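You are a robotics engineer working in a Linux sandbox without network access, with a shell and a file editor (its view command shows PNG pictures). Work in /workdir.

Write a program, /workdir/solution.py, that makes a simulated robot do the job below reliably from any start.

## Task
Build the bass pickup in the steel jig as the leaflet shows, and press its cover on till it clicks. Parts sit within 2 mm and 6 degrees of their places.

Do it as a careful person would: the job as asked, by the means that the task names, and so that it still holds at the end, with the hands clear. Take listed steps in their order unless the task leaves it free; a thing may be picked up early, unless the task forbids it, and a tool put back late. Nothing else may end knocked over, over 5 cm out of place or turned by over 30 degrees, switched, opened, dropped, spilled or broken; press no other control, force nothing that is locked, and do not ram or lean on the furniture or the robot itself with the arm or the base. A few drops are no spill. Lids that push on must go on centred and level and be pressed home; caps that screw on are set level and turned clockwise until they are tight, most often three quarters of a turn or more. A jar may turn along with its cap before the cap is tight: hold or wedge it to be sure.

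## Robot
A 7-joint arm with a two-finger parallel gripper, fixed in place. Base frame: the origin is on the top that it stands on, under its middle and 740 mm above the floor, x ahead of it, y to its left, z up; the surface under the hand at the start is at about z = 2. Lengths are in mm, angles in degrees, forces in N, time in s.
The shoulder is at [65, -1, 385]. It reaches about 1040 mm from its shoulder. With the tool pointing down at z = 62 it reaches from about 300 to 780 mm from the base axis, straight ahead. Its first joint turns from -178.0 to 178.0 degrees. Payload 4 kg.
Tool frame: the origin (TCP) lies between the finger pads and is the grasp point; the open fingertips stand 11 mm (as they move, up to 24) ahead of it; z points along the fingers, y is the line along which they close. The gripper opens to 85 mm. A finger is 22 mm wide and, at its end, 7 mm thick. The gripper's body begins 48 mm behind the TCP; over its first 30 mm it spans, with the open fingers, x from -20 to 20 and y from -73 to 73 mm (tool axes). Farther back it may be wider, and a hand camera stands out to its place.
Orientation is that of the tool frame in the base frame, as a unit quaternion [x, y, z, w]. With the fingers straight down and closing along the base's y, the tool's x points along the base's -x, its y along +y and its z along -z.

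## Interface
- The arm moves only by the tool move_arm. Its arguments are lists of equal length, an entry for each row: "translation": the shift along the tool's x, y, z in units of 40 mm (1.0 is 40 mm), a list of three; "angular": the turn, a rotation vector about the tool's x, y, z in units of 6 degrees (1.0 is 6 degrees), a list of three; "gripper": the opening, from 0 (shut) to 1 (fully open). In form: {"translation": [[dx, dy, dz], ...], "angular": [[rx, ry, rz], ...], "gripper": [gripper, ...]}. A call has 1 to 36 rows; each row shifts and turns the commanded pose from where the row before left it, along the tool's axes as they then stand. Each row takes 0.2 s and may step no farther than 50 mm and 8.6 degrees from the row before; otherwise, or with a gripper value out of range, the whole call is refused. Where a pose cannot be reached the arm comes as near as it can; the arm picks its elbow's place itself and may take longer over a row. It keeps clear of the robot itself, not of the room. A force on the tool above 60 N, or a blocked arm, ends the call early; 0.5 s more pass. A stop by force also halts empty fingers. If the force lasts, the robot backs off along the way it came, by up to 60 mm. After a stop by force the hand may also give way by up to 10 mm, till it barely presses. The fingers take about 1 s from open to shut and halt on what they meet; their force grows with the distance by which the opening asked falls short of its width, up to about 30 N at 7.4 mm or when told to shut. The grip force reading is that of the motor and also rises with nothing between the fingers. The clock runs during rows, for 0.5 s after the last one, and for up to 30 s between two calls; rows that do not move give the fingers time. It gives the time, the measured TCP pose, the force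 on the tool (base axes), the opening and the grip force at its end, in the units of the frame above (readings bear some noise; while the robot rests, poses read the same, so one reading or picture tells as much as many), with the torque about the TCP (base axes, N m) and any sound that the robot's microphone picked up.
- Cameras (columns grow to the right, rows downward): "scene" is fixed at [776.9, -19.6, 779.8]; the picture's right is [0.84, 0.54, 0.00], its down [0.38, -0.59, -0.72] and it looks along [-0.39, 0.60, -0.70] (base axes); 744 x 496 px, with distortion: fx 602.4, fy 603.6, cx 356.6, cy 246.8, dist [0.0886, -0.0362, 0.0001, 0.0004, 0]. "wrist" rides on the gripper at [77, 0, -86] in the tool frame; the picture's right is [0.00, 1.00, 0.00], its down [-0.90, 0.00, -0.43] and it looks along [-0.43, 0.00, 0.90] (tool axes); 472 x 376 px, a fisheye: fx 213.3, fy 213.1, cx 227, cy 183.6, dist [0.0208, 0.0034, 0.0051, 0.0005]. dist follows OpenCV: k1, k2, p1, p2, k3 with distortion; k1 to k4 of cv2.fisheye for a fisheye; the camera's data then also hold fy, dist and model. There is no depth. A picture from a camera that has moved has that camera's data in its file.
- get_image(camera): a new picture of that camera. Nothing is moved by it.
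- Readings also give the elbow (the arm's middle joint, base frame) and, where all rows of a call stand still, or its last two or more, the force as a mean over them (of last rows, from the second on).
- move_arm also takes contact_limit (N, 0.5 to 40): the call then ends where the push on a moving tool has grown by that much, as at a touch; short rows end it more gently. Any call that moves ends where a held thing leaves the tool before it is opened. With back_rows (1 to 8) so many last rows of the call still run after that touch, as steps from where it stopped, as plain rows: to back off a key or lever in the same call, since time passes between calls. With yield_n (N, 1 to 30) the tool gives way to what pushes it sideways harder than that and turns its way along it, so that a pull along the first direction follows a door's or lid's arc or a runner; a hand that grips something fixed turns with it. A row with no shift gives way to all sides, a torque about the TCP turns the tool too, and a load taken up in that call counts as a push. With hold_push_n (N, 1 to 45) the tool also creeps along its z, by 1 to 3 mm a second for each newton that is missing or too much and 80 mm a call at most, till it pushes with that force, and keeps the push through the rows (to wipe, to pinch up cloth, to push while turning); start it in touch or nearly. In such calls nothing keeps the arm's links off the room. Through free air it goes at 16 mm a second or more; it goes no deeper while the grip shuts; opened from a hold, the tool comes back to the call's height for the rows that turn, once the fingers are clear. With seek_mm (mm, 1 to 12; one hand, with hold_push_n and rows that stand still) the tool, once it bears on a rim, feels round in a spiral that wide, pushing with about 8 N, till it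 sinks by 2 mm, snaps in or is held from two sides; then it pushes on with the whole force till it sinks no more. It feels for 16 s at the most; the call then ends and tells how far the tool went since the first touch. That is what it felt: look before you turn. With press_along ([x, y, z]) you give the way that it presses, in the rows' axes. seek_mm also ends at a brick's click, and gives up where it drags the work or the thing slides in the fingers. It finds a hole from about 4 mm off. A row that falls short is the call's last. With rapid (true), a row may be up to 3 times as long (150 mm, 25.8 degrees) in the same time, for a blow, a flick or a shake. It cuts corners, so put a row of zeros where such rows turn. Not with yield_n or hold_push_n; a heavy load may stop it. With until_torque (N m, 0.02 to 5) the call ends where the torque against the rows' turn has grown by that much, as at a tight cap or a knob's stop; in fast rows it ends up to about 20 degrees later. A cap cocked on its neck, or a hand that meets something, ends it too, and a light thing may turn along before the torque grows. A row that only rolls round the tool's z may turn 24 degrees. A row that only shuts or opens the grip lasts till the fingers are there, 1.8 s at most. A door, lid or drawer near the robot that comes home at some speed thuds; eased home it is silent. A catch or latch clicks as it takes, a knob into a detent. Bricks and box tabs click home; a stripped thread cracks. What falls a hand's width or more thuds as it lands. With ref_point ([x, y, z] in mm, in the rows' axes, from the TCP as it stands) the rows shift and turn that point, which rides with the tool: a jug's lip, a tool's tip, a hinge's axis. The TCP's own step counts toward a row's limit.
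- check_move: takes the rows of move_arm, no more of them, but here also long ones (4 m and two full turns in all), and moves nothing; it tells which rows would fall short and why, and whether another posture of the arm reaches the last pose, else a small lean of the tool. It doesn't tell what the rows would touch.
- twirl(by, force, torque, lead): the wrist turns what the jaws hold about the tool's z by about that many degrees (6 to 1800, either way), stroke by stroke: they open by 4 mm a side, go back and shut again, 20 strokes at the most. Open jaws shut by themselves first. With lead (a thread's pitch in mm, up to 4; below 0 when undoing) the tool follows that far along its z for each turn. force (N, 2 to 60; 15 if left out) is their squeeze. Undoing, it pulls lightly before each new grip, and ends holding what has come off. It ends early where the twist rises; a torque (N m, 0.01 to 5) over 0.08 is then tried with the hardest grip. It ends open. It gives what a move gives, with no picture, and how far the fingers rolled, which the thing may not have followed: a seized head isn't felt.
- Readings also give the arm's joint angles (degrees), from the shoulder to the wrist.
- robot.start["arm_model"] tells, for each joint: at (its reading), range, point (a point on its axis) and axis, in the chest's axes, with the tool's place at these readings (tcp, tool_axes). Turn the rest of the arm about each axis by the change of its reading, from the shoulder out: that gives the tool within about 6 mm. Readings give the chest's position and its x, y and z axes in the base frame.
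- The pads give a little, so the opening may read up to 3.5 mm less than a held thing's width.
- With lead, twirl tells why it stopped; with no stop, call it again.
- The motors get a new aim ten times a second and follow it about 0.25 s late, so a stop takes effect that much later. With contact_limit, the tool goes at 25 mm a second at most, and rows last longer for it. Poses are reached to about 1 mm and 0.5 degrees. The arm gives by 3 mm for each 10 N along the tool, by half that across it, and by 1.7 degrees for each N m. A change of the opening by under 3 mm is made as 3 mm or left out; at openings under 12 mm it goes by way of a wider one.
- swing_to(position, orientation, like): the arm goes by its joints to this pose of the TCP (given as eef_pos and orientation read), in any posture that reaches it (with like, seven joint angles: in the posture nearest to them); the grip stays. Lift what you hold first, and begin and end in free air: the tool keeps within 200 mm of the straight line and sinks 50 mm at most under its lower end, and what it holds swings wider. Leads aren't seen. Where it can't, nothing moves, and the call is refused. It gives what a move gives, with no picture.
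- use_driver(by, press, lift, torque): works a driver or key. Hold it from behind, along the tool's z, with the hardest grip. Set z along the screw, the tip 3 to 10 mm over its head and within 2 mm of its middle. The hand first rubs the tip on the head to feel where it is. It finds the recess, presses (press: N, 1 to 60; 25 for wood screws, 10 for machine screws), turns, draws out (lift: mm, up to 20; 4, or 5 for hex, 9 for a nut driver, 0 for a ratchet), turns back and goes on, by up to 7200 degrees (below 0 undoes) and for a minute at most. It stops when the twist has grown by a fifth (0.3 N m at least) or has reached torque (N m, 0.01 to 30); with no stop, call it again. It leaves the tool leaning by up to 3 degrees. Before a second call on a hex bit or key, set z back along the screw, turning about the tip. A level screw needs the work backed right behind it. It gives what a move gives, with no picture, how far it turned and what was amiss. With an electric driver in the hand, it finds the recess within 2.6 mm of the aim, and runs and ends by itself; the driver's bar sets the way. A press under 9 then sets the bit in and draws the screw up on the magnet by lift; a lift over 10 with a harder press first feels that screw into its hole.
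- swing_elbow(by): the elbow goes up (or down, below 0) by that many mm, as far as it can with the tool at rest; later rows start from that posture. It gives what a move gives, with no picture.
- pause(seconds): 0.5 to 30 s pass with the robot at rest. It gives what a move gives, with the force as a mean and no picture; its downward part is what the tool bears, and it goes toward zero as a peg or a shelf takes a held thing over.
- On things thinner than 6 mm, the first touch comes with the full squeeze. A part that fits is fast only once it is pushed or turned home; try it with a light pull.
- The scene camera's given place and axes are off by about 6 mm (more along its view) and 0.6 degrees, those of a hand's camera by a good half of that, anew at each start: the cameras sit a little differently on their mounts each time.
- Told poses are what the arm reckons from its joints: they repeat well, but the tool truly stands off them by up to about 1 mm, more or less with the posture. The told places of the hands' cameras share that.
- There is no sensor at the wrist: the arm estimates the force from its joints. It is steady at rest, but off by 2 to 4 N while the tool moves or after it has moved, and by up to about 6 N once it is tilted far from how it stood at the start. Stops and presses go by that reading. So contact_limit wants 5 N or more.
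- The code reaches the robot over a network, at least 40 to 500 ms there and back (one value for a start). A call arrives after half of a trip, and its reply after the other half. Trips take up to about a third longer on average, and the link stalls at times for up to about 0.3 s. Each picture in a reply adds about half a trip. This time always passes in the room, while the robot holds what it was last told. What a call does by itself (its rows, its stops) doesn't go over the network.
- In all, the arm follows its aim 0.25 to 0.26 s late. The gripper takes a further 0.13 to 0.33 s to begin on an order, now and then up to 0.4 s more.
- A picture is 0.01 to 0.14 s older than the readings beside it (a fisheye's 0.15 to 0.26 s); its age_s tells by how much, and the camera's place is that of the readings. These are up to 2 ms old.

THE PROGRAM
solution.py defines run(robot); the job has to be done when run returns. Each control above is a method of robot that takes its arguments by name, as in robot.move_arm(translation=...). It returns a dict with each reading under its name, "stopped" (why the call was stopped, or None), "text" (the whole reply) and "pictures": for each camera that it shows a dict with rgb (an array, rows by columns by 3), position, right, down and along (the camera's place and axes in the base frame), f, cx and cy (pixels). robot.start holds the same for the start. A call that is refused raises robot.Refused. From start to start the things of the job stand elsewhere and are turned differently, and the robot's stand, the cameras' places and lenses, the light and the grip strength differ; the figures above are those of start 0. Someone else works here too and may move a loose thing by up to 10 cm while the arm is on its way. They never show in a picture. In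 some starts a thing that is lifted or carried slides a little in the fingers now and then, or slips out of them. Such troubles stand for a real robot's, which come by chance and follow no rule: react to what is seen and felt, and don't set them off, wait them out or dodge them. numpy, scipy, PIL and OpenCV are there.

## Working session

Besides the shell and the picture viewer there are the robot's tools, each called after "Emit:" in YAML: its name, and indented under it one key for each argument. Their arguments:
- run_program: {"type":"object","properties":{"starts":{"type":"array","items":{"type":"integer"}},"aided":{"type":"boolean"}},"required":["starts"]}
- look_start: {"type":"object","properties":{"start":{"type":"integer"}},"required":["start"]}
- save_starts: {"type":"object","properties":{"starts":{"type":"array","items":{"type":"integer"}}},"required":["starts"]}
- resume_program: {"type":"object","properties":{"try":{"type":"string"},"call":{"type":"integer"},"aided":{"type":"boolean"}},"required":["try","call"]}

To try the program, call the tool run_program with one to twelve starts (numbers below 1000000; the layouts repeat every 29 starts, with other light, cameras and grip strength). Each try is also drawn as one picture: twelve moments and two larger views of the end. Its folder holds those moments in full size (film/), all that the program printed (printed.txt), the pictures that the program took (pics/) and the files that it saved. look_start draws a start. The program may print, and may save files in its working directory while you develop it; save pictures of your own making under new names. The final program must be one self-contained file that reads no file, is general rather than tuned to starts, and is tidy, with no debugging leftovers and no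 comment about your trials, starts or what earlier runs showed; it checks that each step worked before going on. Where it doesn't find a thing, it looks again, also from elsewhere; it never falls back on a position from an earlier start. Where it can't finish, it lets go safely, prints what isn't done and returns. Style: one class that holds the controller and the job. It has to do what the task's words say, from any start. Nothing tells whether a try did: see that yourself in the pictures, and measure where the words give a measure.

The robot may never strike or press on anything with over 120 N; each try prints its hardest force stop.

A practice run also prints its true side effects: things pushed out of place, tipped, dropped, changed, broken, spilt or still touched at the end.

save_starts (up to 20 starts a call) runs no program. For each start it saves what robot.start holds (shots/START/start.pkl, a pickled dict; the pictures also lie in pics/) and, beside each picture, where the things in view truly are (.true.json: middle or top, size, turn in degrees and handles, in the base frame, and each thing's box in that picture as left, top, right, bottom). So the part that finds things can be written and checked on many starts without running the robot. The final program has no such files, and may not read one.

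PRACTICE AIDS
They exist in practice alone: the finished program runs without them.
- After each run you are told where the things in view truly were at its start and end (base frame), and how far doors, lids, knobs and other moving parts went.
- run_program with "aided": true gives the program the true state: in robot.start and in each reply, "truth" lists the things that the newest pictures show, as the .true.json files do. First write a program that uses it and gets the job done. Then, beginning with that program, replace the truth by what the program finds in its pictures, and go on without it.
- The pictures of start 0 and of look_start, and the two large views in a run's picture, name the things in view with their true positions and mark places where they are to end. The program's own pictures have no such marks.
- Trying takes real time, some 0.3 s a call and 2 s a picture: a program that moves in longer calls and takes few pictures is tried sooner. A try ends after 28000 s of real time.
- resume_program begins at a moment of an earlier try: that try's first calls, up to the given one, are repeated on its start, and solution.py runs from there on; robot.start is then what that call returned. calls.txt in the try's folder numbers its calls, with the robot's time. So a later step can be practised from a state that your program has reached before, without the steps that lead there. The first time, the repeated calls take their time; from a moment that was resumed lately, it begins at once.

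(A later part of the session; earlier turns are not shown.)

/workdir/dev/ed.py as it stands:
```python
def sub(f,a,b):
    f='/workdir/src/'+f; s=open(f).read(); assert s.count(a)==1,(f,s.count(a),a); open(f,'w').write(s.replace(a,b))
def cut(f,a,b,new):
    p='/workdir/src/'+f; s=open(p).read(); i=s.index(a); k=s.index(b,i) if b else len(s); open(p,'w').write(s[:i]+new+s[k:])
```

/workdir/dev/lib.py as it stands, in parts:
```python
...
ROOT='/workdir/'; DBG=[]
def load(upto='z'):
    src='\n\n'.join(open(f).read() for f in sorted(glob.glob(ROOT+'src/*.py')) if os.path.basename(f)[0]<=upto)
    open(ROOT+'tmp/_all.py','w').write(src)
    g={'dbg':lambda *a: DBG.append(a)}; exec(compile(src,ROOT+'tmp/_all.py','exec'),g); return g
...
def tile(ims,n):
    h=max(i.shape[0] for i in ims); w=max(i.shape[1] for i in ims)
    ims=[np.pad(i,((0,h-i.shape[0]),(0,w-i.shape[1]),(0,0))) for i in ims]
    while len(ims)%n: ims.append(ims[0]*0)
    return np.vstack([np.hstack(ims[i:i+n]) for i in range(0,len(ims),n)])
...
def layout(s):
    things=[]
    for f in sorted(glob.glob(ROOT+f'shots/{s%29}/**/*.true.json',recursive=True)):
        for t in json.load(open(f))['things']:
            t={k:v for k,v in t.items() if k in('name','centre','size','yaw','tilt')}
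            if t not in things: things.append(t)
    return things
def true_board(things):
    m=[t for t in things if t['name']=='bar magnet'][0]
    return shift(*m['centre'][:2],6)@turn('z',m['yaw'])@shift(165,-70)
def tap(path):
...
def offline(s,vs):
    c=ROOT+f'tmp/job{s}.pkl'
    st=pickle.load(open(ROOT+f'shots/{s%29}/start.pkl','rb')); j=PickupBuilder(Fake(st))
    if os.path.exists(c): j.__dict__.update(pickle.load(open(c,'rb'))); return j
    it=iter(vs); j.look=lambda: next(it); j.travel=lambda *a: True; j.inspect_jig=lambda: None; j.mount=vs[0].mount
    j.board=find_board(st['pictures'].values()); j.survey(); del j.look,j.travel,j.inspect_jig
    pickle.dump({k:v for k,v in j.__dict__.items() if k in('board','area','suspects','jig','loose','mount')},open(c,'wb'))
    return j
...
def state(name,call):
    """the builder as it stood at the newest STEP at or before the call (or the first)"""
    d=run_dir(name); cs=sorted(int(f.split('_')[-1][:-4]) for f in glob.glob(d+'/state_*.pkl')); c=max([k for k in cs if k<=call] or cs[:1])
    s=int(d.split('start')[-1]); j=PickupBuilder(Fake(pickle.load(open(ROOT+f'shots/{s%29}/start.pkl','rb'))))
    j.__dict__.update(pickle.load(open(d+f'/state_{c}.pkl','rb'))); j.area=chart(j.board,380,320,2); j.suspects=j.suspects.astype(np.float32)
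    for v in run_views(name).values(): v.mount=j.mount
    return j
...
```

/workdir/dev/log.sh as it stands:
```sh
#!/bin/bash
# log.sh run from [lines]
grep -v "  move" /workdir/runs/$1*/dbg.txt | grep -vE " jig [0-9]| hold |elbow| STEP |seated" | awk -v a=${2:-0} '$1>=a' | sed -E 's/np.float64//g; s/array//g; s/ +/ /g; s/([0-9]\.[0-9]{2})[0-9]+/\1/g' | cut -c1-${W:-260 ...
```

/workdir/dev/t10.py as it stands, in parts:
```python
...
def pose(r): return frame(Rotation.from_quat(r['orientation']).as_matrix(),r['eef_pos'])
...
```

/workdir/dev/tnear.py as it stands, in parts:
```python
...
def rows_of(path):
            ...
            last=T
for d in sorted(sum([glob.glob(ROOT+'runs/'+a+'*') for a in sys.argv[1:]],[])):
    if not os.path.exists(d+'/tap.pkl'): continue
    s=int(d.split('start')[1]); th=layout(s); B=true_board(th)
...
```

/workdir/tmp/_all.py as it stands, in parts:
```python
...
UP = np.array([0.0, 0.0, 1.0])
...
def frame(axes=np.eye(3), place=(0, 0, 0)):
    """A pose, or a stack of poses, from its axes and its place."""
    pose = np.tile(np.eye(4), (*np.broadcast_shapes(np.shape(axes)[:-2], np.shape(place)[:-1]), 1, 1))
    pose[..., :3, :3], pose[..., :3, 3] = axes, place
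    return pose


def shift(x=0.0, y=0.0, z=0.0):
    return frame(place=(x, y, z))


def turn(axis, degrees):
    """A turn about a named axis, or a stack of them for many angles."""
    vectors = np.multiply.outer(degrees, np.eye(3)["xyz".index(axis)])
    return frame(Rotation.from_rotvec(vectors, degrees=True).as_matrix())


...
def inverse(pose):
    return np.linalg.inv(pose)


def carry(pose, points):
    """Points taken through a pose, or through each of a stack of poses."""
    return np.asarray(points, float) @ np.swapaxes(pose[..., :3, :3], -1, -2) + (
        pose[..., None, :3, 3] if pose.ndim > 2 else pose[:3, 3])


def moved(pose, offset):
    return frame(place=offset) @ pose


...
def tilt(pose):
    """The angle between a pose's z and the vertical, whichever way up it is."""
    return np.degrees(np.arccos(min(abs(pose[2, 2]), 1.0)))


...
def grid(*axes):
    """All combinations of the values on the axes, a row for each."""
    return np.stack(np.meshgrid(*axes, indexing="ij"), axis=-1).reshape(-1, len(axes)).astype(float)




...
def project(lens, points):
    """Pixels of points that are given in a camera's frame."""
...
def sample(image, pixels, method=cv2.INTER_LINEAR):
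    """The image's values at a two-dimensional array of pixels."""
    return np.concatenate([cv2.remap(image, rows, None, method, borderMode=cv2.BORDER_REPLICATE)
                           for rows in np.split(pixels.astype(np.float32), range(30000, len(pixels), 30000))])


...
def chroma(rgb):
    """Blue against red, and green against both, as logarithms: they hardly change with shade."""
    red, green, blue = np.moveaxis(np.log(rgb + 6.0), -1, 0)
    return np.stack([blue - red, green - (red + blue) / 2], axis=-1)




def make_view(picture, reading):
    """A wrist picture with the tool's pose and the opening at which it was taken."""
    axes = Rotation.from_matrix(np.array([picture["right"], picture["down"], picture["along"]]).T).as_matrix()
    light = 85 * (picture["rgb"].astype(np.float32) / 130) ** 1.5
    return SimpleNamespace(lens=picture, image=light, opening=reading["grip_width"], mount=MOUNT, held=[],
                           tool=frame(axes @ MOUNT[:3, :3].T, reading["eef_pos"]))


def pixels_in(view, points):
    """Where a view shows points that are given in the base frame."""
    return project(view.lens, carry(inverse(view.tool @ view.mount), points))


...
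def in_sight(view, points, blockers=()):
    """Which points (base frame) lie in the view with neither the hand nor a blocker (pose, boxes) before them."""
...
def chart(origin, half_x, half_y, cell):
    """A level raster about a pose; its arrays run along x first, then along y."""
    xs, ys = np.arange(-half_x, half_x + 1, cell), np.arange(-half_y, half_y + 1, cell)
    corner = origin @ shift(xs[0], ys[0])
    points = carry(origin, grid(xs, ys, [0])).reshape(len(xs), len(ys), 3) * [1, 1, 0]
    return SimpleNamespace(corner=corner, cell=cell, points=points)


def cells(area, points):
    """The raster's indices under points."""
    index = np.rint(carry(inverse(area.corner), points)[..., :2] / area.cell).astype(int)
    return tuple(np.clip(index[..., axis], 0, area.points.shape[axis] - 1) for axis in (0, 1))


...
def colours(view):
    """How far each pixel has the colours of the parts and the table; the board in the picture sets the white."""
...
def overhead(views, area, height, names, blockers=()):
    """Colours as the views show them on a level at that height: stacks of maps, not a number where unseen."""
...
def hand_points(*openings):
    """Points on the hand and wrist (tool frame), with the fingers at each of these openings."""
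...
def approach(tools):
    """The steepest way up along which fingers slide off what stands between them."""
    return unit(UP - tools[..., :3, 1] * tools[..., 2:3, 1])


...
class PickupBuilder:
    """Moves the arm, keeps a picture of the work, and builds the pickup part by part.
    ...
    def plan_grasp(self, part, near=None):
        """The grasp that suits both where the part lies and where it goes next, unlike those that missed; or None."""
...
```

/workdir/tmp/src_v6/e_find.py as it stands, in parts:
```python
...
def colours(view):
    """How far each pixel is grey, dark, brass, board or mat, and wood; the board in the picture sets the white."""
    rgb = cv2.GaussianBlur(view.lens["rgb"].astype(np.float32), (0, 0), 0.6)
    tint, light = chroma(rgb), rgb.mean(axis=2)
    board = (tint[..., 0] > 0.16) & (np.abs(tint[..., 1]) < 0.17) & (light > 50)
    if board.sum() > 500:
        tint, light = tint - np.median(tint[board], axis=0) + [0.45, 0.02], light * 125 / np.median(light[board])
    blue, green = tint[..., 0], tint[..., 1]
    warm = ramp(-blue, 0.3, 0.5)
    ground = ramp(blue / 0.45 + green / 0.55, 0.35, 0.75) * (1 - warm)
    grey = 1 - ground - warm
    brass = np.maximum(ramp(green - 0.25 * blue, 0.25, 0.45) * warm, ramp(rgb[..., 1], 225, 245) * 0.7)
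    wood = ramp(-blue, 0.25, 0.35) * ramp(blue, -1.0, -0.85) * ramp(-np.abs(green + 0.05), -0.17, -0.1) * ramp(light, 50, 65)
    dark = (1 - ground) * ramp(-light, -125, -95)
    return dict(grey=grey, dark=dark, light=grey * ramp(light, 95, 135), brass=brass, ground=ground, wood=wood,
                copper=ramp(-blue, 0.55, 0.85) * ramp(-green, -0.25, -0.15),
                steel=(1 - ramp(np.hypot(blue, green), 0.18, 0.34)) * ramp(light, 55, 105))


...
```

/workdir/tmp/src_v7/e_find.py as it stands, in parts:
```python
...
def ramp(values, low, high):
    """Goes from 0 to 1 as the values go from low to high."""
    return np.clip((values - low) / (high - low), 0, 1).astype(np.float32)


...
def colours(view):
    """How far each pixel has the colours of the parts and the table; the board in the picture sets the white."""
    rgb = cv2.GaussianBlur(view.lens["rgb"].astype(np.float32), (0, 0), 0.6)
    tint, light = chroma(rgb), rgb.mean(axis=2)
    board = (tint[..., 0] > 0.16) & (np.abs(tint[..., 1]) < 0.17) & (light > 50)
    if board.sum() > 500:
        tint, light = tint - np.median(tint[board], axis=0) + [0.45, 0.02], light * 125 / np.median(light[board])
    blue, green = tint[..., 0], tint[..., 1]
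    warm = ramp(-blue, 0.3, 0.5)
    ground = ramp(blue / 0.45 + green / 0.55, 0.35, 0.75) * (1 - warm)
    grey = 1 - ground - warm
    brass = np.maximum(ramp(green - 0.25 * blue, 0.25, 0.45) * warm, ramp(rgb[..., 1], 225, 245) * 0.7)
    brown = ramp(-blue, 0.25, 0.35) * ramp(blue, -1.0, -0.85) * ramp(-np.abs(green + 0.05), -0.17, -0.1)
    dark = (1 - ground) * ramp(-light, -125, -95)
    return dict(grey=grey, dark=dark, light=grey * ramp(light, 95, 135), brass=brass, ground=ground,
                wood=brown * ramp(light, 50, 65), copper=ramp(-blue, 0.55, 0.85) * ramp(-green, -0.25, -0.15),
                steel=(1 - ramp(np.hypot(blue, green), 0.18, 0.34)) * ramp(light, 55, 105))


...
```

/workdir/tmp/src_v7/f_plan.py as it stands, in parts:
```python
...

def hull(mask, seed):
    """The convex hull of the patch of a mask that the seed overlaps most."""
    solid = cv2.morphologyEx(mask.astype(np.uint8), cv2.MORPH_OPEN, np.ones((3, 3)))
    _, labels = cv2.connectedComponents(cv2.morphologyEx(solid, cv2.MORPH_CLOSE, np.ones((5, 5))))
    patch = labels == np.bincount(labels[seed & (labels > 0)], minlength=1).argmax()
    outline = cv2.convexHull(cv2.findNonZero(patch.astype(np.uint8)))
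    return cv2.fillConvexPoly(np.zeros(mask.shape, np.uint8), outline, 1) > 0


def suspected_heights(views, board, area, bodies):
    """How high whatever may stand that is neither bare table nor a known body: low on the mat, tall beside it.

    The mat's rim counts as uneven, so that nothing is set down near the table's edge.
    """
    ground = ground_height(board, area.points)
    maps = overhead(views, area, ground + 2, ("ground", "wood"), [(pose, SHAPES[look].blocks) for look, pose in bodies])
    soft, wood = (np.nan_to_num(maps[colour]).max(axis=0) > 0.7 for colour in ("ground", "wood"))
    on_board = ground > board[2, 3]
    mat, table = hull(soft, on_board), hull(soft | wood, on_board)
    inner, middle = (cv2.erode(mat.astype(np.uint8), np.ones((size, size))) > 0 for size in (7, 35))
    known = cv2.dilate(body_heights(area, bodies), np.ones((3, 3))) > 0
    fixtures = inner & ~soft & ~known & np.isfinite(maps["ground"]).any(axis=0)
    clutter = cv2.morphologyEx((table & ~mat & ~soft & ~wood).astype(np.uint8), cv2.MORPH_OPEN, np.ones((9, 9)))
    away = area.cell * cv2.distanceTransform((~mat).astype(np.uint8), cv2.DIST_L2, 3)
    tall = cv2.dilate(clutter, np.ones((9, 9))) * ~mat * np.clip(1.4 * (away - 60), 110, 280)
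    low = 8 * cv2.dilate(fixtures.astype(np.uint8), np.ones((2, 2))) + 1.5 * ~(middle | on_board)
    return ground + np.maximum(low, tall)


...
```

```bash
cd /workdir/dev; cat > vsus.py <<'EOF'
from lib import *
import sys,re
exec(open('tnear.py').read().split('for d in sorted')[0])
ref=layout(1); B1=true_board(ref); ims=[]
for a in sys.argv[1:]:
    name,call=a.split(':'); call=int(call); d=ROOT+'runs/'+name
    sts=sorted(int(re.findall(r'state_(\d+)',f)[0]) for f in glob.glob(d+'/state_*.pkl')); c=max(x for x in sts if x<=call)
    st=pickle.load(open(d+f'/state_{c}.pkl','rb')); area=chart(st['board'],380,320,2); sus=st['suspects'].astype(np.float32)
    B=true_board(layout(int(name.split('start')[1])))
    g=np.clip(sus*1.2+(sus>9)*40,0,255).astype(np.uint8); im=cv2.resize(np.dstack([g]*3),None,fx=4,fy=4,interpolation=cv2.INTER_NEAREST)
    def px(p): q=carry(inverse(area.corner),p)/2*4+2; return int(q[1]),int(q[0])
    for t in ref:
        if 'bottle' in t['name']: cv2.circle(im,px(carry(B@inverse(B1),t['centre'])),int(t['size'][0]),(0,0,255),1)
    for i,ps,w in rows_of(d+'/tap.pkl'):
        if i==call:
            for p in carry(ps[-1],hand_points(w)):
                if p[2]<115: cv2.circle(im,px(p),1,(0,255,0) if p[2]>sus[cells(area,p)] else (255,0,255),-1)
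    ims.append(im[0:420,300:900]); cv2.putText(ims[-1],a,(5,15),0,.5,(0,255,255))
cv2.imwrite(ROOT+'tmp/sus.png',tile(ims,2))
EOF
python vsus.py 034_start175:195 034_start178:176 033_start167:277 033_start172:186
```

```text
(no output)
```

View /workdir/tmp/sus.png

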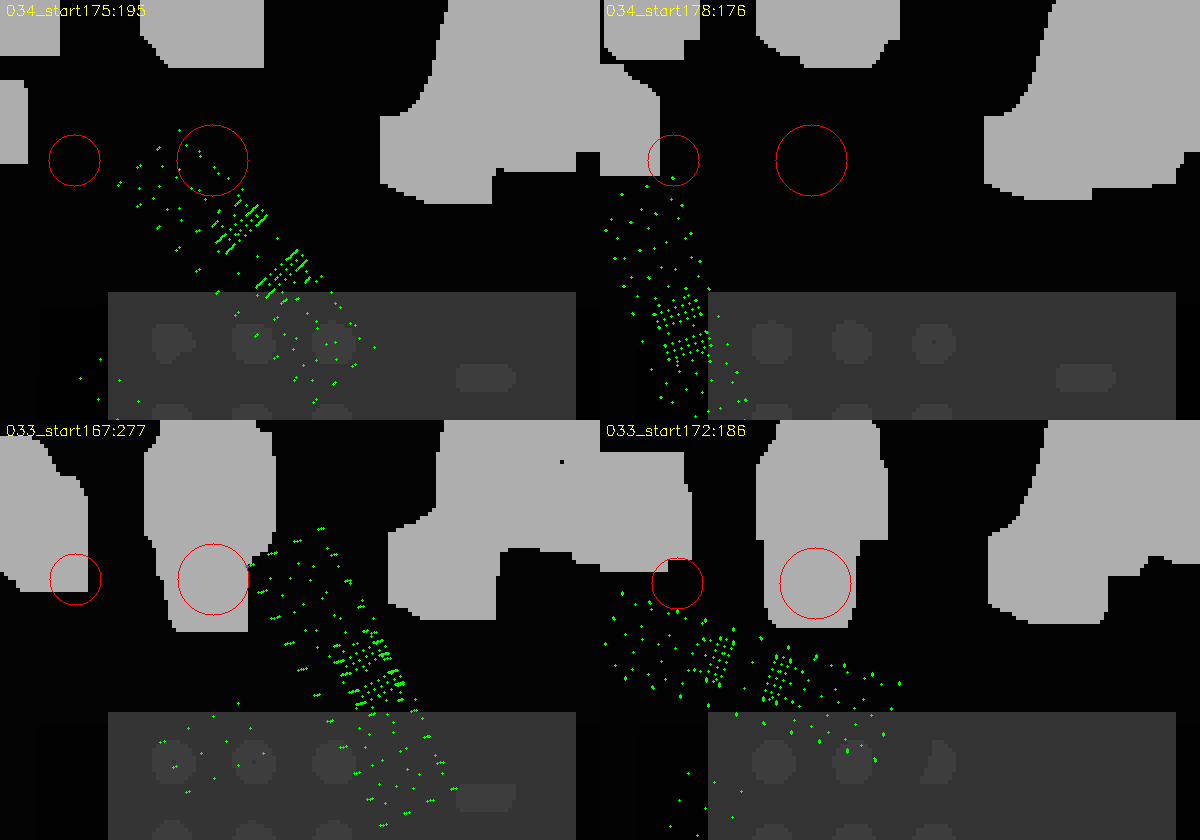

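```bash
cd /workdir/dev; cat > vover.py <<'EOF'
from lib import *
import sys,re
ref=layout(1); B1=true_board(ref)
def first_survey(name):
    d=ROOT+'runs/'+name; c=min(int(re.findall(r'state_(\d+)',f)[0]) for f in glob.glob(d+'/state_*.pkl'))
    st=pickle.load(open(d+f'/state_{c}.pkl','rb')); vs=[]
    with open(d+'/tap.pkl','rb') as f:
        while len(vs)<6:
            n,kw,r=pickle.load(f)
            if 'eef_pos' in r: last=r
            if n=='get_image' and 'wrist' in r['pictures']:
                p=r['pictures']['wrist']; p['rgb']=cv2.imdecode(p['rgb'],1); v=make_view(p,last); v.mount=st['mount']; v.colours=colours(v); vs.append(v)
    return st,vs
if __name__=='__main__':
  ims=[]
  for name in sys.argv[1:]:
    st,vs=first_survey(name); area=chart(st['board']@shift(-300),80,170,1); B=true_board(layout(int(name.split('start')[1])))
    def px(p): q=carry(inverse(area.corner),p); return int(q[1]),int(q[0])
    for v in vs[:3]:
        P=area.points+4*UP; im=sample(v.lens['rgb'],pixels_in(v,P))[...,::-1].copy(); im[~in_sight(v,P)]//=4
        for t in ref:
            if 'bottle' in t['name']: cv2.circle(im,px(carry(B@inverse(B1),t['centre'])),int(t['size'][0]/2),(0,0,255),1)
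        ims.append(im)
    m=overhead(vs,area,4,('ground','wood')); ims.append((np.dstack([0*m['wood'][0]*0,np.nan_to_num(m['ground']).max(0),np.nan_to_num(m['wood']).max(0)])*255).astype(np.uint8))
  cv2.imwrite(ROOT+'tmp/sus.png',tile(ims,4))
EOF
python vover.py 034_start175 034_start178 033_start167 033_start172 034_start176 2>&1 | tail -3
```

```text
/workdir/dev/vover.py:24: RuntimeWarning: invalid value encountered in cast
  m=overhead(vs,area,4,('ground','wood')); ims.append((np.dstack([0*m['wood'][0]*0,np.nan_to_num(m['ground']).max(0),np.nan_to_num(m['wood']).max(0)])*255).astype(np.uint8))
```

View /workdir/tmp/sus.png

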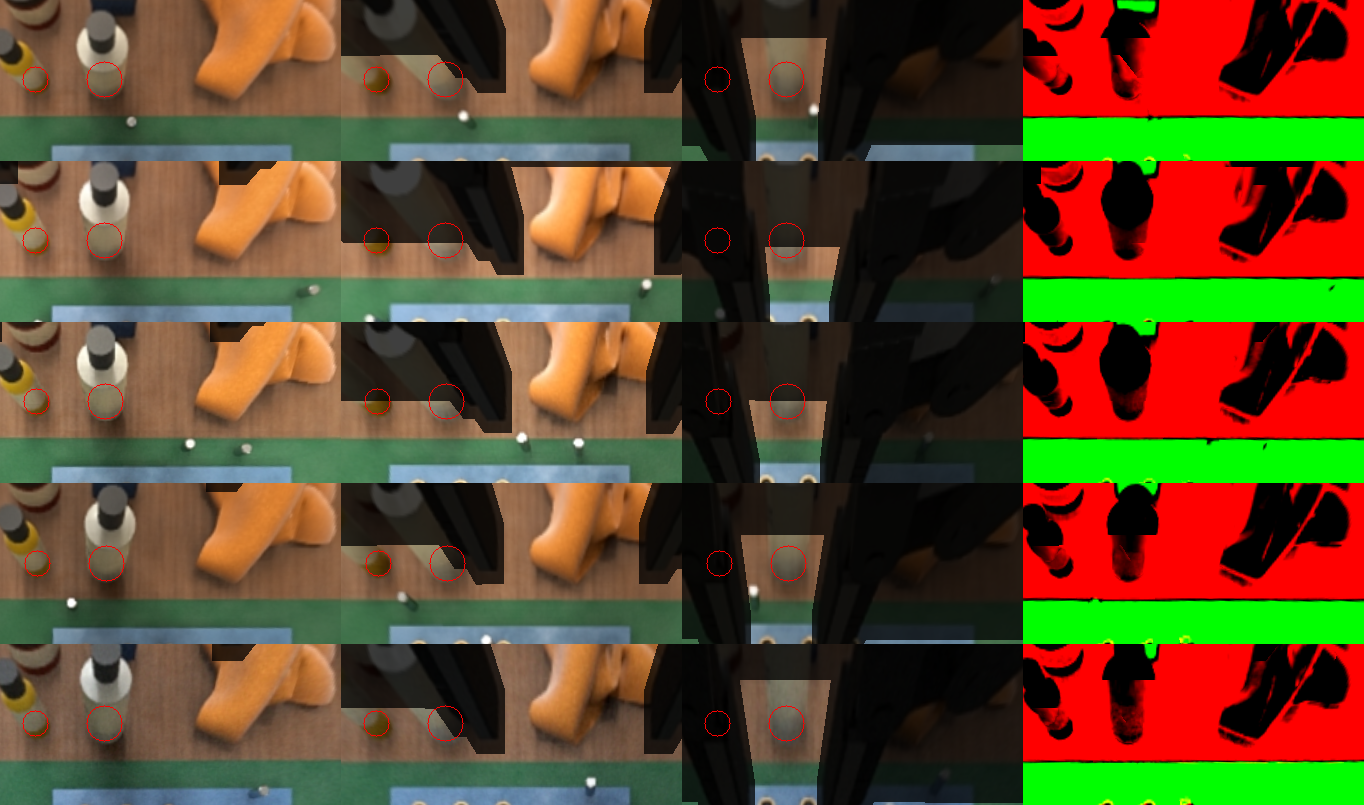

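```bash
cd /workdir/dev; cat > twood.py <<'EOF'
from vover import *
from multiprocessing import Pool
names=[os.path.basename(d) for d in sorted(glob.glob(ROOT+'runs/0[23]*')) if glob.glob(d+'/state_*.pkl') and os.path.exists(d+'/tap.pkl')]
seen=set(); names=[n for n in names[::-1] if not (n.split('start')[1] in seen or seen.add(n.split('start')[1]))]
def one(name):
    try: st,vs=first_survey(name)
    except Exception: return None
    if vs[0].lens['position'][2]<200 or vs[5].lens['position'][2]<200: return None
    for v in vs: del v.image, v.colours
    return name,st['board'],st['mount'],[(l,st['jig']@s) for l,s in st['built']]+[(p.look,p.pose) for p in st['loose']],vs
if __name__=='__main__':
    with Pool(4) as p: R=[r for r in p.map(one,names) if r]
    pickle.dump(R,open(ROOT+'tmp/wood.pkl','wb')); print(len(R))
    rows=[]
    for name,board,mount,bodies,vs in R:
        B=true_board(layout(int(name.split('start')[1])))
        for v in vs[:2]:
            c=colours(v); rgb=cv2.GaussianBlur(v.lens['rgb'].astype(np.float32),(0,0),1.0); t=chroma(rgb); med=np.median(t[c['wood']>.7],axis=0)
            def at(P):
                P=P[in_sight(v,P)]
                return sample(t-med,pixels_in(v,P)[None])[0] if len(P)>5 else np.full((1,2),np.nan)
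            row=[]
            for b in ref:
                if 'bottle' in b['name']:
                    cc=carry(B@inverse(B1),b['centre'])*[1,1,0]; g=grid(range(-18,19,2),range(-18,19,2),[4]); row+=[*np.median(at(cc+g[np.linalg.norm(g[:,:2],axis=1)<b['size'][0]/2-2]),axis=0)]
            w=at(carry(B,np.vstack([grid(range(-330,-270,3),range(-35,5,3),[-2]),grid(range(-278,-268,3),range(-140,140,3),[-2])])))
            rows.append(row+[*np.percentile(w[:,0],[2,50,98]),*np.percentile(w[:,1],[2,50,98])])
    np.set_printoptions(precision=2,suppress=True,linewidth=200); print(np.nanpercentile(rows,[0,5,50,95,100],axis=0))
EOF
nproc; time python twood.py 2>&1 | tail
```

```text
2
77
[[-1.33  0.08  0.2   0.01 -0.35 -0.02  0.05 -0.03 -0.02 -0.01]
 [-1.16  0.08  0.24  0.03 -0.23 -0.01  0.06 -0.03 -0.02 -0.  ]
 [ 0.18  0.1   0.3   0.07 -0.05  0.02  0.1  -0.02 -0.01  0.  ]
 [ 0.24  0.57  0.42  0.09  0.01  0.07  0.29 -0.01 -0.01  0.06]
 [ 0.26  0.64  0.44  0.1   0.02  0.09  0.46 -0.01 -0.    0.26]]
real	0m9.446s
user	0m13.676s
sys	0m0.989s
```

```bash
cd /workdir/dev; cat > e_tmp.py <<'EOF'
from ed import *
E,F='e_find.py','f_plan.py'
sub(E,'''    brown = ramp(-blue, 0.25, 0.35) * ramp(blue, -1.0, -0.85) * ramp(-np.abs(green + 0.05), -0.17, -0.1)
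''','''    brown = (blue < -0.32) & (blue > -0.9) & (np.abs(green + 0.05) < 0.12) & (light > 60)
    off_wood = (tint - np.median(tint[brown], axis=0) if brown.any() else tint + np.inf) / (0.2, 0.045)
    wood = ramp(-np.linalg.norm(off_wood, axis=-1), -1.4, -0.8) * ramp(light, 50, 65)
''')
sub(E,'''ground=ground,
                wood=brown * ramp(light, 50, 65), copper=''','''ground=ground, wood=wood,
                copper=''')
sub(F,'''    clutter = cv2.morphologyEx((table & ~mat & ~soft & ~wood).astype(np.uint8), cv2.MORPH_OPEN, np.ones((9, 9)))
''','''    clutter = cv2.morphologyEx((table & ~mat & ~soft & ~wood).astype(np.uint8), cv2.MORPH_OPEN, disc(7))
''')
sub(F,'''cv2.dilate(clutter, np.ones((9, 9)))''','''cv2.dilate(clutter, disc(13))''')
sub(F,'''def hull(mask''','''def disc(size):
    return cv2.getStructuringElement(cv2.MORPH_ELLIPSE, (size, size))


def hull(mask''')
EOF
python e_tmp.py; cat > twood2.py <<'EOF'
from vover import *
R=pickle.load(open(ROOT+'tmp/wood.pkl','rb')); ims=[]; out=[]; S={}
for name,board,mount,bodies,vs in R:
    B=true_board(layout(int(name.split('start')[1]))); area=chart(board,380,320,2)
    for v in vs: v.colours=colours(v); v.held=[]
    sus=suspected_heights(vs,board,area,bodies); row=[]; S[name]=sus
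    for v in vs: del v.colours
    for b in ref:
        if 'bottle' in b['name']:
            c=carry(B@inverse(B1),b['centre']); row.append(np.linalg.norm((area.points-c)[sus<60][:,:2],axis=1).min()-b['size'][0]/2)
    out.append(row)
    if min(row)<3 or len(ims)<4:
        print(name,np.round(row,1))
        im=np.dstack([np.clip(sus*.7+(sus>9)*40,0,255).astype(np.uint8)]*3).copy()
        for b in ref:
            if 'bottle' in b['name']: q=carry(inverse(area.corner)@B@inverse(B1),b['centre'])/2; cv2.circle(im,(int(q[1]+.5),int(q[0]+.5)),int(b['size'][0]/4),(0,0,255),1)
        ims.append(im)
print(np.percentile(out,[0,5,25,50,100],axis=0).round(1)); cv2.imwrite(ROOT+'tmp/sus.png',tile(ims[:8],4)); pickle.dump(S,open(ROOT+'tmp/sus_new.pkl','wb'))
EOF
time python twood2.py 2>&1 | tail -30
```

```text
034_start185 [11.3 12.6]
034_start184 [13.3 12.4]
034_start183 [12.3 12.9]
034_start182 [13.5 12.9]
[[ 9.8  7. ]
 [11.3 10.5]
 [12.  11.3]
 [12.5 12.2]
 [13.5 13.7]]
real	1m48.478s
user	2m31.548s
sys	0m1.393s
```

View /workdir/tmp/sus.png

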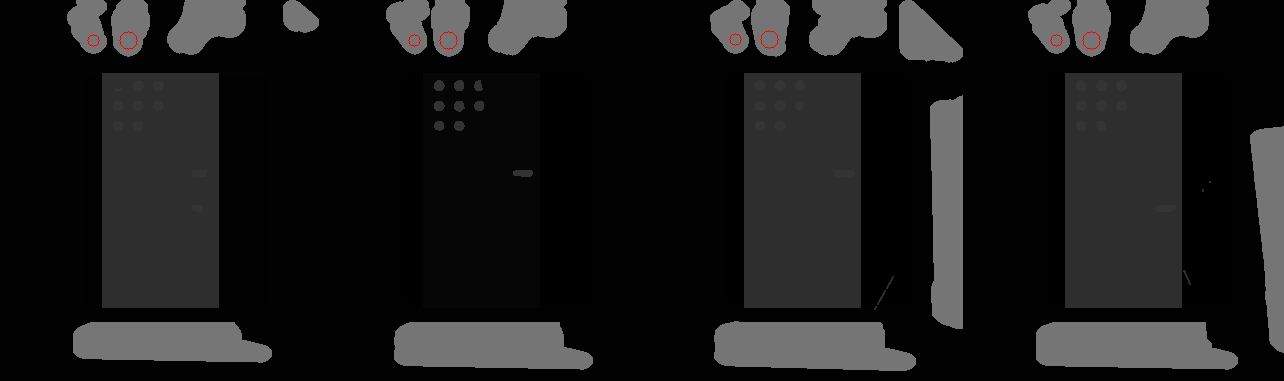

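```bash
cd /workdir/dev; cat > tgr2.py <<'EOF'
from vover import *
from multiprocessing import Pool
S=pickle.load(open(ROOT+'tmp/sus_new.pkl','rb')); by={}
for n in sorted(S): by[int(n.split('start')[1])%29]=n
def one(name):
    d=ROOT+'runs/'+name; c=min(int(re.findall(r'state_(\d+)',f)[0]) for f in glob.glob(d+'/state_*.pkl'))
    st=pickle.load(open(d+f'/state_{c}.pkl','rb')); job=PickupBuilder.__new__(PickupBuilder); job.__dict__.update(st); job.area=chart(job.board,380,320,2)
    old=job.suspects.astype(np.float32); B=true_board(layout(int(name.split('start')[1]))); out=[]
    for part in job.loose:
        if np.linalg.norm((job.area.points-part.pose[:3,3])[S[name]>60][:,:2],axis=1).min()>85: continue
        row=[]
        for sus in (old,S[name]):
            job.suspects=sus; g=job.plan_grasp(part)
            if g is None: row.append(None); continue
            pts=carry(moved(g.tool,np.outer(range(0,46,5),approach(g.tool))),hand_points(g.width,g.opening)).reshape(-1,3); dist=[]
            for t in ref:
                if 'bottle' in t['name']:
                    c=carry(B@inverse(B1),t['centre']); dist.append(np.hypot(np.maximum(np.linalg.norm(pts[:,:2]-c[:2],axis=1)-t['size'][0]/2,0),np.maximum(pts[:,2]-c[2]-t['size'][2]/2,0)).min())
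            row.append((int(min(min(dist),99)),int(g.cost),int(tilt(g.tool)),int(g.opening),round(float(np.abs(g.hold[2,3])),1)))
        if row[0]!=row[1] or not row[1] or row[1][0]<12: out.append(f"{name[9:]} {part.look} {(inverse(job.board)@part.pose)[:2,3].astype(int)} {row[0]} -> {row[1]}")
    return out
if __name__=='__main__':
    with Pool(2) as p:
        for o in p.imap(one,by.values()):
            for l in o: print(l,flush=True)
    print(len(by))
EOF
time python tgr2.py 2>&1 | sed 's/  */ /g; s/, /,/g' | tail -70
```

```text
178 coil [ 204 -110] (99,26,16,33,24.8) -> (99,39,20,33,31.5)
178 coil [228 5] (99,68,16,33,23.3) -> (99,69,16,33,21.7)
178 pole [-248 131] (99,13,17,22,27.7) -> (99,13,22,22,27.7)
178 pole [-215 -128] (1,0,0,22,26.1) -> (20,0,0,22,26.1)
180 pole [-223 110] (88,9,13,22,27.5) -> (94,9,12,22,27.5)
130 pole [-257 44] (22,9,16,22,27.7) -> (27,19,10,22,27.5)
131 pole [-298 10] (15,4,8,22,26.9) -> (25,13,23,22,27.7)
182 coil [ 223 -113] (99,35,25,33,33.6) -> (99,38,21,33,31.5)
183 pole [-250 -69] (8,7,10,22,27.5) -> (19,9,10,22,27.5)
41 pole [-258 -88] (4,1,2,22,26.1) -> (16,22,10,22,28.5)
41 pole [-241 -31] (0,3,3,22,26.9) -> (17,4,3,22,26.9)
164 pole [-235 -134] (12,0,1,22,26.1) -> (21,1,1,22,26.1)
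164 pole [-254 -68] (7,4,6,22,26.9) -> (16,17,6,22,27.4)
165 pole [-257 93] (71,17,15,22,27.7) -> (75,18,15,22,27.7)
165 lying pole [-249 -89] (23,3,44,22,25.6) -> (22,5,29,22,25.1)
167 pole [-250 67] (49,11,10,22,27.5) -> (50,12,15,22,27.7)
167 pole [-255 14] (15,10,6,22,26.9) -> (22,11,10,22,27.5)
168 pole [-230 57] (40,7,10,22,27.5) -> (46,8,10,22,27.5)
169 pole [-246 -38] (13,7,9,22,27.5) -> (21,7,9,22,27.5)
170 pole [-258 -73] (11,6,8,22,26.9) -> (16,19,8,22,27.4)
173 pole [-252 56] (33,6,11,22,27.5) -> (35,7,11,22,27.5)
173 pole [-222 0] (6,3,5,22,26.9) -> (20,3,4,22,26.9)
175 pole [-256 -39] (0,6,10,22,27.5) -> (16,12,20,22,27.7)
181 pole [-259 -53] (6,11,16,22,27.7) -> (14,29,21,22,29.8)
185 pole [-214 -85] (4,0,6,22,26.1) -> (15,1,6,22,26.1)
45 pole [-251 87] (69,10,9,22,27.5) -> (75,11,14,22,27.7)
45 pole [-259 -73] (6,3,2,22,26.1) -> (11,53,2,22,26.1)
163 pole [-258 37] (11,6,10,22,27.5) -> (17,21,10,22,28.5)
163 lying pole [-210 -131] (12,12,35,22,26.3) -> (7,45,30,22,25.1)
171 pole [-246 19] (5,4,7,22,26.9) -> (18,7,6,22,26.9)
172 pole [-256 -97] (1,3,2,22,26.1) -> (12,4,7,22,26.9)
172 pole [-213 -17] (10,3,5,22,26.9) -> (27,4,5,22,26.9)
162 cover [193 16] (99,13,20,61,20.9) -> (99,15,20,61,22.9)
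162 pole [-230 -77] (11,0,2,22,26.1) -> (21,1,2,22,26.1)
29
real	0m21.413s
user	0m41.275s
sys	0m0.803s
```

```bash
cd /workdir/dev; cat > e_tmp.py <<'EOF'
from ed import *
E,F='e_find.py','f_plan.py'
cut(F,'    clutter = cv2.morph','    low = 8','''    round_brush = cv2.getStructuringElement(cv2.MORPH_ELLIPSE, (7, 7))
    clutter = cv2.morphologyEx((table & ~mat & ~soft & ~wood).astype(np.uint8), cv2.MORPH_OPEN, round_brush)
    off_mat, off_clutter = (area.cell * cv2.distanceTransform((mask == 0).astype(np.uint8), cv2.DIST_L2, 5)
                            for mask in (mat, clutter))
    tall = (off_clutter < 13) * ~mat * (np.clip(1.4 * (off_mat - 60), 105, 280) + 2.5 * (13 - off_clutter))
''')
cut(F,'def disc(','def hull','')
sub(F,'''    The mat's rim counts as uneven, so that nothing is set down near the table's edge.''','''    Tall things get a margin that is a little lower than they are. The mat's rim counts as uneven,
    so that nothing is set down near the table's edge.''')
EOF
python e_tmp.py; sed -i 's/^for name,board,mount,bodies,vs in R:/R=list({int(r[0].split("start")[1])%29:r for r in sorted(R,key=lambda r:r[0])}.values()) if len(sys.argv)>1 else R\nfor name,board,mount,bodies,vs in R:/' twood2.py; python twood2.py few 2>&1 | tail -5;  python tgr2.py 2>&1 | sed 's/  */ /g; s/, /,/g' | tail -70
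```

```text
[[11.5 10.5]
 [12.  10.6]
 [12.5 11.2]
 [12.9 12.3]
 [14.1 13.7]]
130 pole [-257 44] (22,9,16,22,27.7) -> (26,28,20,22,29.8)
131 pole [-298 10] (15,4,8,22,26.9) -> (25,21,23,15,27.7)
41 pole [-245 -143] (18,1,2,22,26.1) -> (17,7,8,22,27.5)
41 pole [-258 -88] (4,1,2,22,26.1) -> (18,29,19,22,29.8)
41 pole [-241 -31] (0,3,3,22,26.9) -> (22,7,8,22,27.5)
45 pole [-251 87] (69,10,9,22,27.5) -> (88,11,14,22,27.7)
45 pole [-259 -73] (6,3,2,22,26.1) -> (11,54,2,22,26.1)
162 cover [193 16] (99,13,20,61,20.9) -> (99,15,20,61,22.9)
162 pole [-230 -77] (11,0,2,22,26.1) -> (18,2,2,22,26.1)
163 pole [-258 37] (11,6,10,22,27.5) -> (17,28,20,22,29.8)
163 lying pole [-210 -131] (12,12,35,22,26.3) -> (10,50,35,22,25.2)
164 pole [-235 -134] (12,0,1,22,26.1) -> (17,3,5,22,26.9)
164 pole [-254 -68] (7,4,6,22,26.9) -> (18,29,21,22,29.8)
165 pole [-257 93] (71,17,15,22,27.7) -> (78,18,20,22,27.7)
165 lying pole [-249 -89] (23,3,44,22,25.6) -> (22,5,29,22,25.1)
167 pole [-250 67] (49,11,10,22,27.5) -> (52,14,20,22,27.7)
167 pole [-255 14] (15,10,6,22,26.9) -> (27,12,15,22,27.7)
168 pole [-230 57] (40,7,10,22,27.5) -> (46,8,10,22,27.5)
169 pole [-240 75] (58,9,14,22,27.7) -> (68,11,13,22,27.7)
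169 pole [-246 -38] (13,7,9,22,27.5) -> (22,10,14,22,27.7)
170 cover [185 69] (99,4,9,61,20.4) -> (99,7,9,61,21.5)
170 coil [217 -18] (99,20,15,33,21.7) -> (99,21,15,33,28.1)
170 pole [-258 -73] (11,6,8,22,26.9) -> (15,26,18,22,29.3)
171 pole [-246 19] (5,4,7,22,26.9) -> (42,8,10,22,27.5)
172 coil [203 -32] (99,7,11,33,21.4) -> (99,12,16,33,24.1)
172 pole [-256 -97] (1,3,2,22,26.1) -> (13,12,21,22,27.7)
172 pole [-213 -17] (10,3,5,22,26.9) -> (27,4,5,22,26.9)
173 coil [232 121] (99,98,27,85,10.8) -> (99,107,37,85,11.4)
173 pole [-252 56] (33,6,11,22,27.5) -> (36,13,21,22,27.7)
173 pole [-222 0] (6,3,5,22,26.9) -> (20,3,4,22,26.9)
175 pole [-256 -39] (0,6,10,22,27.5) -> (16,12,20,22,27.7)
176 cover [219 6] (99,61,0,61,19.0) -> (99,75,0,61,19.0)
177 pole [-243 134] (99,11,21,22,27.7) -> (99,12,21,22,27.7)
178 coil [ 204 -110] (99,26,16,33,24.8) -> (99,39,20,33,31.5)
178 coil [228 5] (99,68,16,33,23.3) -> (99,79,16,33,23.3)
178 pole [-248 131] (99,13,17,22,27.7) -> (99,13,22,22,27.7)
178 pole [-215 -128] (1,0,0,22,26.1) -> (20,0,0,22,26.1)
180 plate [-206 -55] (17,18,9,65,11.8) -> (32,26,19,65,7.6)
180 pole [-223 110] (88,9,13,22,27.5) -> (94,9,12,22,27.5)
181 cover [181 -10] (99,3,0,61,19.0) -> (99,9,9,61,21.5)
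181 pole [-259 -53] (6,11,16,22,27.7) -> (14,29,21,22,29.8)
181 lying coil [ 213 -131] (99,4,17,26,28.1) -> (99,6,22,26,28.1)
182 coil [ 223 -113] (99,35,25,33,33.6) -> (99,38,21,33,31.5)
183 cover [189 132] (99,1,8,61,19.0) -> (99,12,11,61,21.6)
183 pole [-250 -69] (8,7,10,22,27.5) -> (16,11,20,22,27.7)
184 coil [209 113] (99,3,5,33,25.7) -> (99,10,15,33,26.9)
185 pole [-214 -85] (4,0,6,22,26.1) -> (23,3,6,22,26.1)
29
```

```bash
cd /workdir/dev; cat > e_tmp.py <<'EOF'
from ed import *
sub('f_plan.py','105, 280) + 2.5 * (13 - off_clutter))','112, 280) - 1.5 * off_clutter)')
EOF
python e_tmp.py; python twood2.py few 2>&1 | tail -5;  python tgr2.py 2>&1 | sed 's/  */ /g; s/, /,/g' | tail -70
```

```text
[[11.5 10.5]
 [12.  10.6]
 [12.5 11.2]
 [12.9 12.3]
 [14.1 13.7]]
130 pole [-257 44] (22,9,16,22,27.7) -> (25,26,15,22,29.3)
131 pole [-298 10] (15,4,8,22,26.9) -> (25,21,23,15,27.7)
41 pole [-258 -88] (4,1,2,22,26.1) -> (16,22,10,22,28.5)
41 pole [-241 -31] (0,3,3,22,26.9) -> (17,4,3,22,26.9)
45 pole [-251 87] (69,10,9,22,27.5) -> (75,11,14,22,27.7)
45 pole [-259 -73] (6,3,2,22,26.1) -> (11,46,2,22,26.1)
162 cover [193 16] (99,13,20,61,20.9) -> (99,15,20,61,22.9)
162 pole [-230 -77] (11,0,2,22,26.1) -> (21,1,2,22,26.1)
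163 pole [-258 37] (11,6,10,22,27.5) -> (17,21,10,22,28.5)
163 lying pole [-210 -131] (12,12,35,22,26.3) -> (7,42,30,22,25.1)
164 pole [-235 -134] (12,0,1,22,26.1) -> (21,1,1,22,26.1)
164 pole [-254 -68] (7,4,6,22,26.9) -> (16,17,6,22,27.4)
165 pole [-257 93] (71,17,15,22,27.7) -> (75,18,15,22,27.7)
165 lying pole [-249 -89] (23,3,44,22,25.6) -> (22,5,29,22,25.1)
167 pole [-250 67] (49,11,10,22,27.5) -> (50,12,15,22,27.7)
167 pole [-255 14] (15,10,6,22,26.9) -> (22,11,10,22,27.5)
168 pole [-230 57] (40,7,10,22,27.5) -> (46,8,10,22,27.5)
169 pole [-240 75] (58,9,14,22,27.7) -> (59,9,13,22,27.7)
169 pole [-246 -38] (13,7,9,22,27.5) -> (21,7,9,22,27.5)
170 pole [-258 -73] (11,6,8,22,26.9) -> (16,19,8,22,27.4)
171 pole [-246 19] (5,4,7,22,26.9) -> (18,7,6,22,26.9)
172 pole [-256 -97] (1,3,2,22,26.1) -> (13,8,12,22,27.5)
172 pole [-213 -17] (10,3,5,22,26.9) -> (27,4,5,22,26.9)
173 pole [-252 56] (33,6,11,22,27.5) -> (38,7,10,22,27.5)
173 pole [-222 0] (6,3,5,22,26.9) -> (20,3,4,22,26.9)
174 coil [ 220 -120] (99,80,19,54,20.0) -> (99,67,22,33,36.6)
175 pole [-256 -39] (0,6,10,22,27.5) -> (16,12,20,22,27.7)
176 cover [219 6] (99,61,0,61,19.0) -> (99,62,0,61,19.0)
177 pole [-243 134] (99,11,21,22,27.7) -> (99,12,21,22,27.7)
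178 coil [ 204 -110] (99,26,16,33,24.8) -> (99,30,16,33,29.3)
178 coil [228 5] (99,68,16,33,23.3) -> (99,67,16,33,23.3)
178 pole [-248 131] (99,13,17,22,27.7) -> (99,13,22,22,27.7)
178 pole [-215 -128] (1,0,0,22,26.1) -> (20,0,0,22,26.1)
180 pole [-223 110] (88,9,13,22,27.5) -> (94,9,12,22,27.5)
181 cover [181 -10] (99,3,0,61,19.0) -> (99,4,4,61,19.8)
181 pole [-259 -53] (6,11,16,22,27.7) -> (14,29,21,22,29.8)
182 coil [ 223 -113] (99,35,25,33,33.6) -> (99,36,26,33,32.1)
183 pole [-250 -69] (8,7,10,22,27.5) -> (19,9,10,22,27.5)
185 pole [-214 -85] (4,0,6,22,26.1) -> (15,1,6,22,26.1)
29
```

```bash
cd /workdir/dev; W=200 ./log.sh 034_start181 40 26 | grep -v " felt"; cat > tnear2.py <<'EOF'
exec(open('tnear.py').read().split('for d in sorted')[0])
for d in sorted(sum([glob.glob(ROOT+'runs/'+a+'*') for a in sys.argv[1:]],[])):
    s=int(d.split('start')[1]); th=layout(s); L=[t for t in th if t['name']=='leaflet']
    if not L: continue
    t=L[0]; P=shift(*t['centre'])@turn('z',t['yaw']); best=(999,)
    for i,ps,w in rows_of(d+'/tap.pkl'):
        pts=carry(inverse(P)@ps,hand_points(w)).reshape(-1,3); dist=np.linalg.norm(np.maximum(np.abs(pts)-np.array(t['size'])/2,0),axis=1)
        best=min(best,(int(dist.min()),i))
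    print(s,best,end='; ')
print(t)
EOF
python tnear2.py 033 034
```

```text
45 sighted plate 0.88 [-0.72 0.39 0.02 0.33 -0.06 -0.11]
45 grasp [ -12.54 -0. -17.52 -7.85 0. -179.83] 65.0 16
55 seat plate drop 0.0 gap 0.3 [-0.53 0.41 0.08 0.13 -0.21 0.02]
63 sighted coil 0.9 [ -0.16 -1.4 -4.4 78.19 -10.83 -14.61]
66 sighted coil 0.23 [ 2.64 5.64 -1.74 -7.18 1.49 1.11]
66 SETBACK the coil is not where it was
85 survey cover 326,611,18 t0 0.74; pole 176,492,10 t1 0.62; pole 176,326,10 t1 0.62; pole 208,329,19 t2 0.61; pole 426,305,19 t1 0.59; pole 389,535,19 t1 0.57; pole 301,302,19 t1 0.55; pole 368,171,1
94 on jig coil [-162. -110. -17.] t55 s0.85 m0.29; coil [-1. 11. 18.] t8 s0.27 m0.21; coil [ -1. -10. 22.] t8 s0.21 m0.16; lying coil [-2. 20. 27.] t80 s0.26 m0.16; coil [-155. -110. -9.] t20 s0.42 m0
97 sighted lying coil 0.67 [-0.17 -0.02 0. -0.02 -0.32 0.1 ]
97 grasp [ -2.18 -28.52 0. -89.44 11.77 -11.77] 26.0 5
101 park [327.27 482.14 42.66] (([ -6.3 , -43.67, 0. ]), (65.75)) 0.0
108 sighted coil 0.82 [-0.2 6.47 1.48 4.36 -0.41 0.3 ]
108 grasp [ -0. 0. -24.89 -0. 0. 0. ] 33.8 4
118 seat coil drop 0.0 gap 0.2 [-0.14 -0.09 0.08 1.01 -0.16 -0.02]
123 SETBACK no coil was found
142 survey cover 325,611,17 t0 0.75; pole 176,326,11 t1 0.63; pole 177,492,11 t3 0.61; pole 426,305,20 t0 0.59; pole 208,329,19 t3 0.58; pole 230,196,19 t0 0.57; pole 301,302,19 t2 0.55; pole 390,534,
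151 on jig coil [-1. 11. 17.] t9 s0.34 m0.27; lying coil [ 1. -3. 38.] t80 s0.35 m0.21; lying coil [ 3. 20. 24.] t85 s0.34 m0.21; coil [-25. 12. 32.] t9 s0.28 m0.10; coil [13. 12. 30.] t10 s0.28 m0.09
154 sighted coil 0.92 [ 0.24 0.43 0.68 -0.58 -0.13 0.04]
154 grasp [ 0. 0. -24.89 -0. 0. -180. ] 33.8 62
164 seat coil drop 7.0 gap 5.6 [ 0.66 -0.06 5.52 -0.06 -0.07 -0.21]
172 sighted pole 0.72 [-0.46 0.21 -0.12 1.1 1.03 0. ]
172 grasp [ 0.71 1.24 -27.64 5.24 -9.07 59.84] 22.5 17
162 (162, 106); 163 (0, 226); 167 (130, 85); 171 (104, 236); 172 (128, 48); 173 (0, 199); 174 (103, 133); 178 (43, 283); 181 (0, 105); 183 (29, 47); {'name': 'leaflet', 'centre': [-54.0, 520.0, 133.0], 'size': [420.0, 193.0, 265.0], 'yaw': 91.0, 'tilt': 0}
```

```bash
cd /workdir/dev; grep " survey" ../runs/034_start181/dbg.txt | tr ';' '\n' | grep -i "coil\|survey" | cut -c1-60 | tr '\n' ';'; echo; cat > tnear2.py <<'EOF'
exec(open('tnear.py').read().split('for d in sorted')[0])
import re
LEAF={}
for s in range(29):
    for t in layout(s):
        if t['name']=='leaflet': LEAF[s]=t
for d in sorted(sum([glob.glob(ROOT+'runs/'+a+'*') for a in sys.argv[1:]],[])):
    s=int(d.split('start')[1])
    if s%29 not in LEAF or not os.path.exists(d+'/tap.pkl'): continue
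    t=LEAF[s%29]; P=shift(*t['centre'][:2],0)@turn('z',t['yaw']); best=(999,)
    for i,ps,w in rows_of(d+'/tap.pkl'):
        pts=carry(inverse(P)@ps,hand_points(w)).reshape(-1,3)
        a,b=np.array([-96.5,0]),np.array([TOP:=0,265]); u=np.clip((pts[:,1:]-a)@(b-a)/np.sum((b-a)**2),0,1)
        dist=np.hypot(np.linalg.norm(pts[:,1:]-a-u[:,None]*(b-a),axis=1),np.maximum(np.abs(pts[:,0])-210,0)); k=dist.argmin()
        best=min(best,(int(dist[k]),i,pts[k].astype(int).tolist()))
    if best[0]<60: print(os.path.basename(d),best,end='; ')
print(len(LEAF))
EOF
python tnear2.py 02 033 034
```

```text
18 survey jig 433,417,16 t8 0.70; coil 187,570,13 t15 0.67; lying coil 446,642,11 t85 0.61;85 survey cover 326,611,18 t0 0.74; lying coil 445,643,11 t86 0.50; coil 229,699,4 t12 0.22;142 survey cover 325,611,17 t0 0.75; coil 98,608,7 t2 0.22;
020_start91 (22, 294, [177, -65, 150]); 021_start102 (38, 126, [-63, -52, 232]); 025_start144 (0, 223, [-111, 0, 264]); 026_start134 (32, 218, [-70, -65, 179]); 033_start163 (32, 229, [-72, -66, 179]); 033_start173 (54, 201, [-92, -45, 295]); 034_start181 (20, 156, [147, -90, 78]); 12
```

```bash
cd /workdir/dev; cat > v_tmp.py <<'EOF'
from lib import *
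ims=[]
for s in range(29):
    L=[t for t in layout(s) if t['name']=='leaflet']
    if L and len(ims)<2:
        t=L[0]; P=shift(*t['centre'][:2],0)@turn('z',t['yaw']); pic=pickle.load(open(ROOT+f'shots/{s}/start.pkl','rb'))['pictures']['scene']
        cam=frame(np.array([pic["right"],pic["down"],pic["along"]]).T,pic["position"]); im=pic['rgb'][...,::-1].copy()
        for (y,z),c in (((-96,0),(0,0,255)),((0,265),(0,255,0)),((96,265),(255,0,0)),((48,265),(255,255,0)),((96,0),(0,255,255))):
            for p in project(pic,carry(inverse(cam)@P,grid(range(-210,211,10),[y],[z]))): cv2.circle(im,(int(p[0]),int(p[1])),1,c,-1)
        ims.append(im[:400,:450])
cv2.imwrite(ROOT+'tmp/sus.png',tile(ims,2))
EOF
python v_tmp.py; W=150 ./log.sh 025_start144 200 12
```

```text
205 seat pole drop 8.2 gap 6.5 [ 0.03 -0.2 6.46 -0.05 0.08 -0.11]
208 felt -0.2 0.3
211 sighted pole 0.63 [-0.36 0.27 -0.12 0.38 0.51 0. ]
211 grasp [ 0.5 0.5 -26.96 1.96 -4.74 44.97] 22.5 17
219 seat pole drop 4.8 gap 3.7 [ 0.05 -0.61 3.65 -0.17 -0.22 0.19]
222 felt -0.4 0.0
225 sighted lying pole 0.61 [-2.27 1.59 0.44 -0. 0.04 0.86]
225 grasp [ 15.09 -0. -21.07 0. -45. 0. ] 22.5 4
229 park [170.5 595.34 26.72] (([ 0.01, 45. , -0. ]), (179.99)) 0.00
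237 sighted pole 0.61 [-0.59 -0.64 -0.03 -0.64 -0.11 -0. ]
237 grasp [ 0. 0. -26.1 -0. 0. -120. ] 22.5 14
245 seat pole drop 8.1 gap 6.4 [0.21 0.36 6.36 0.31 0.21 0.02]
```

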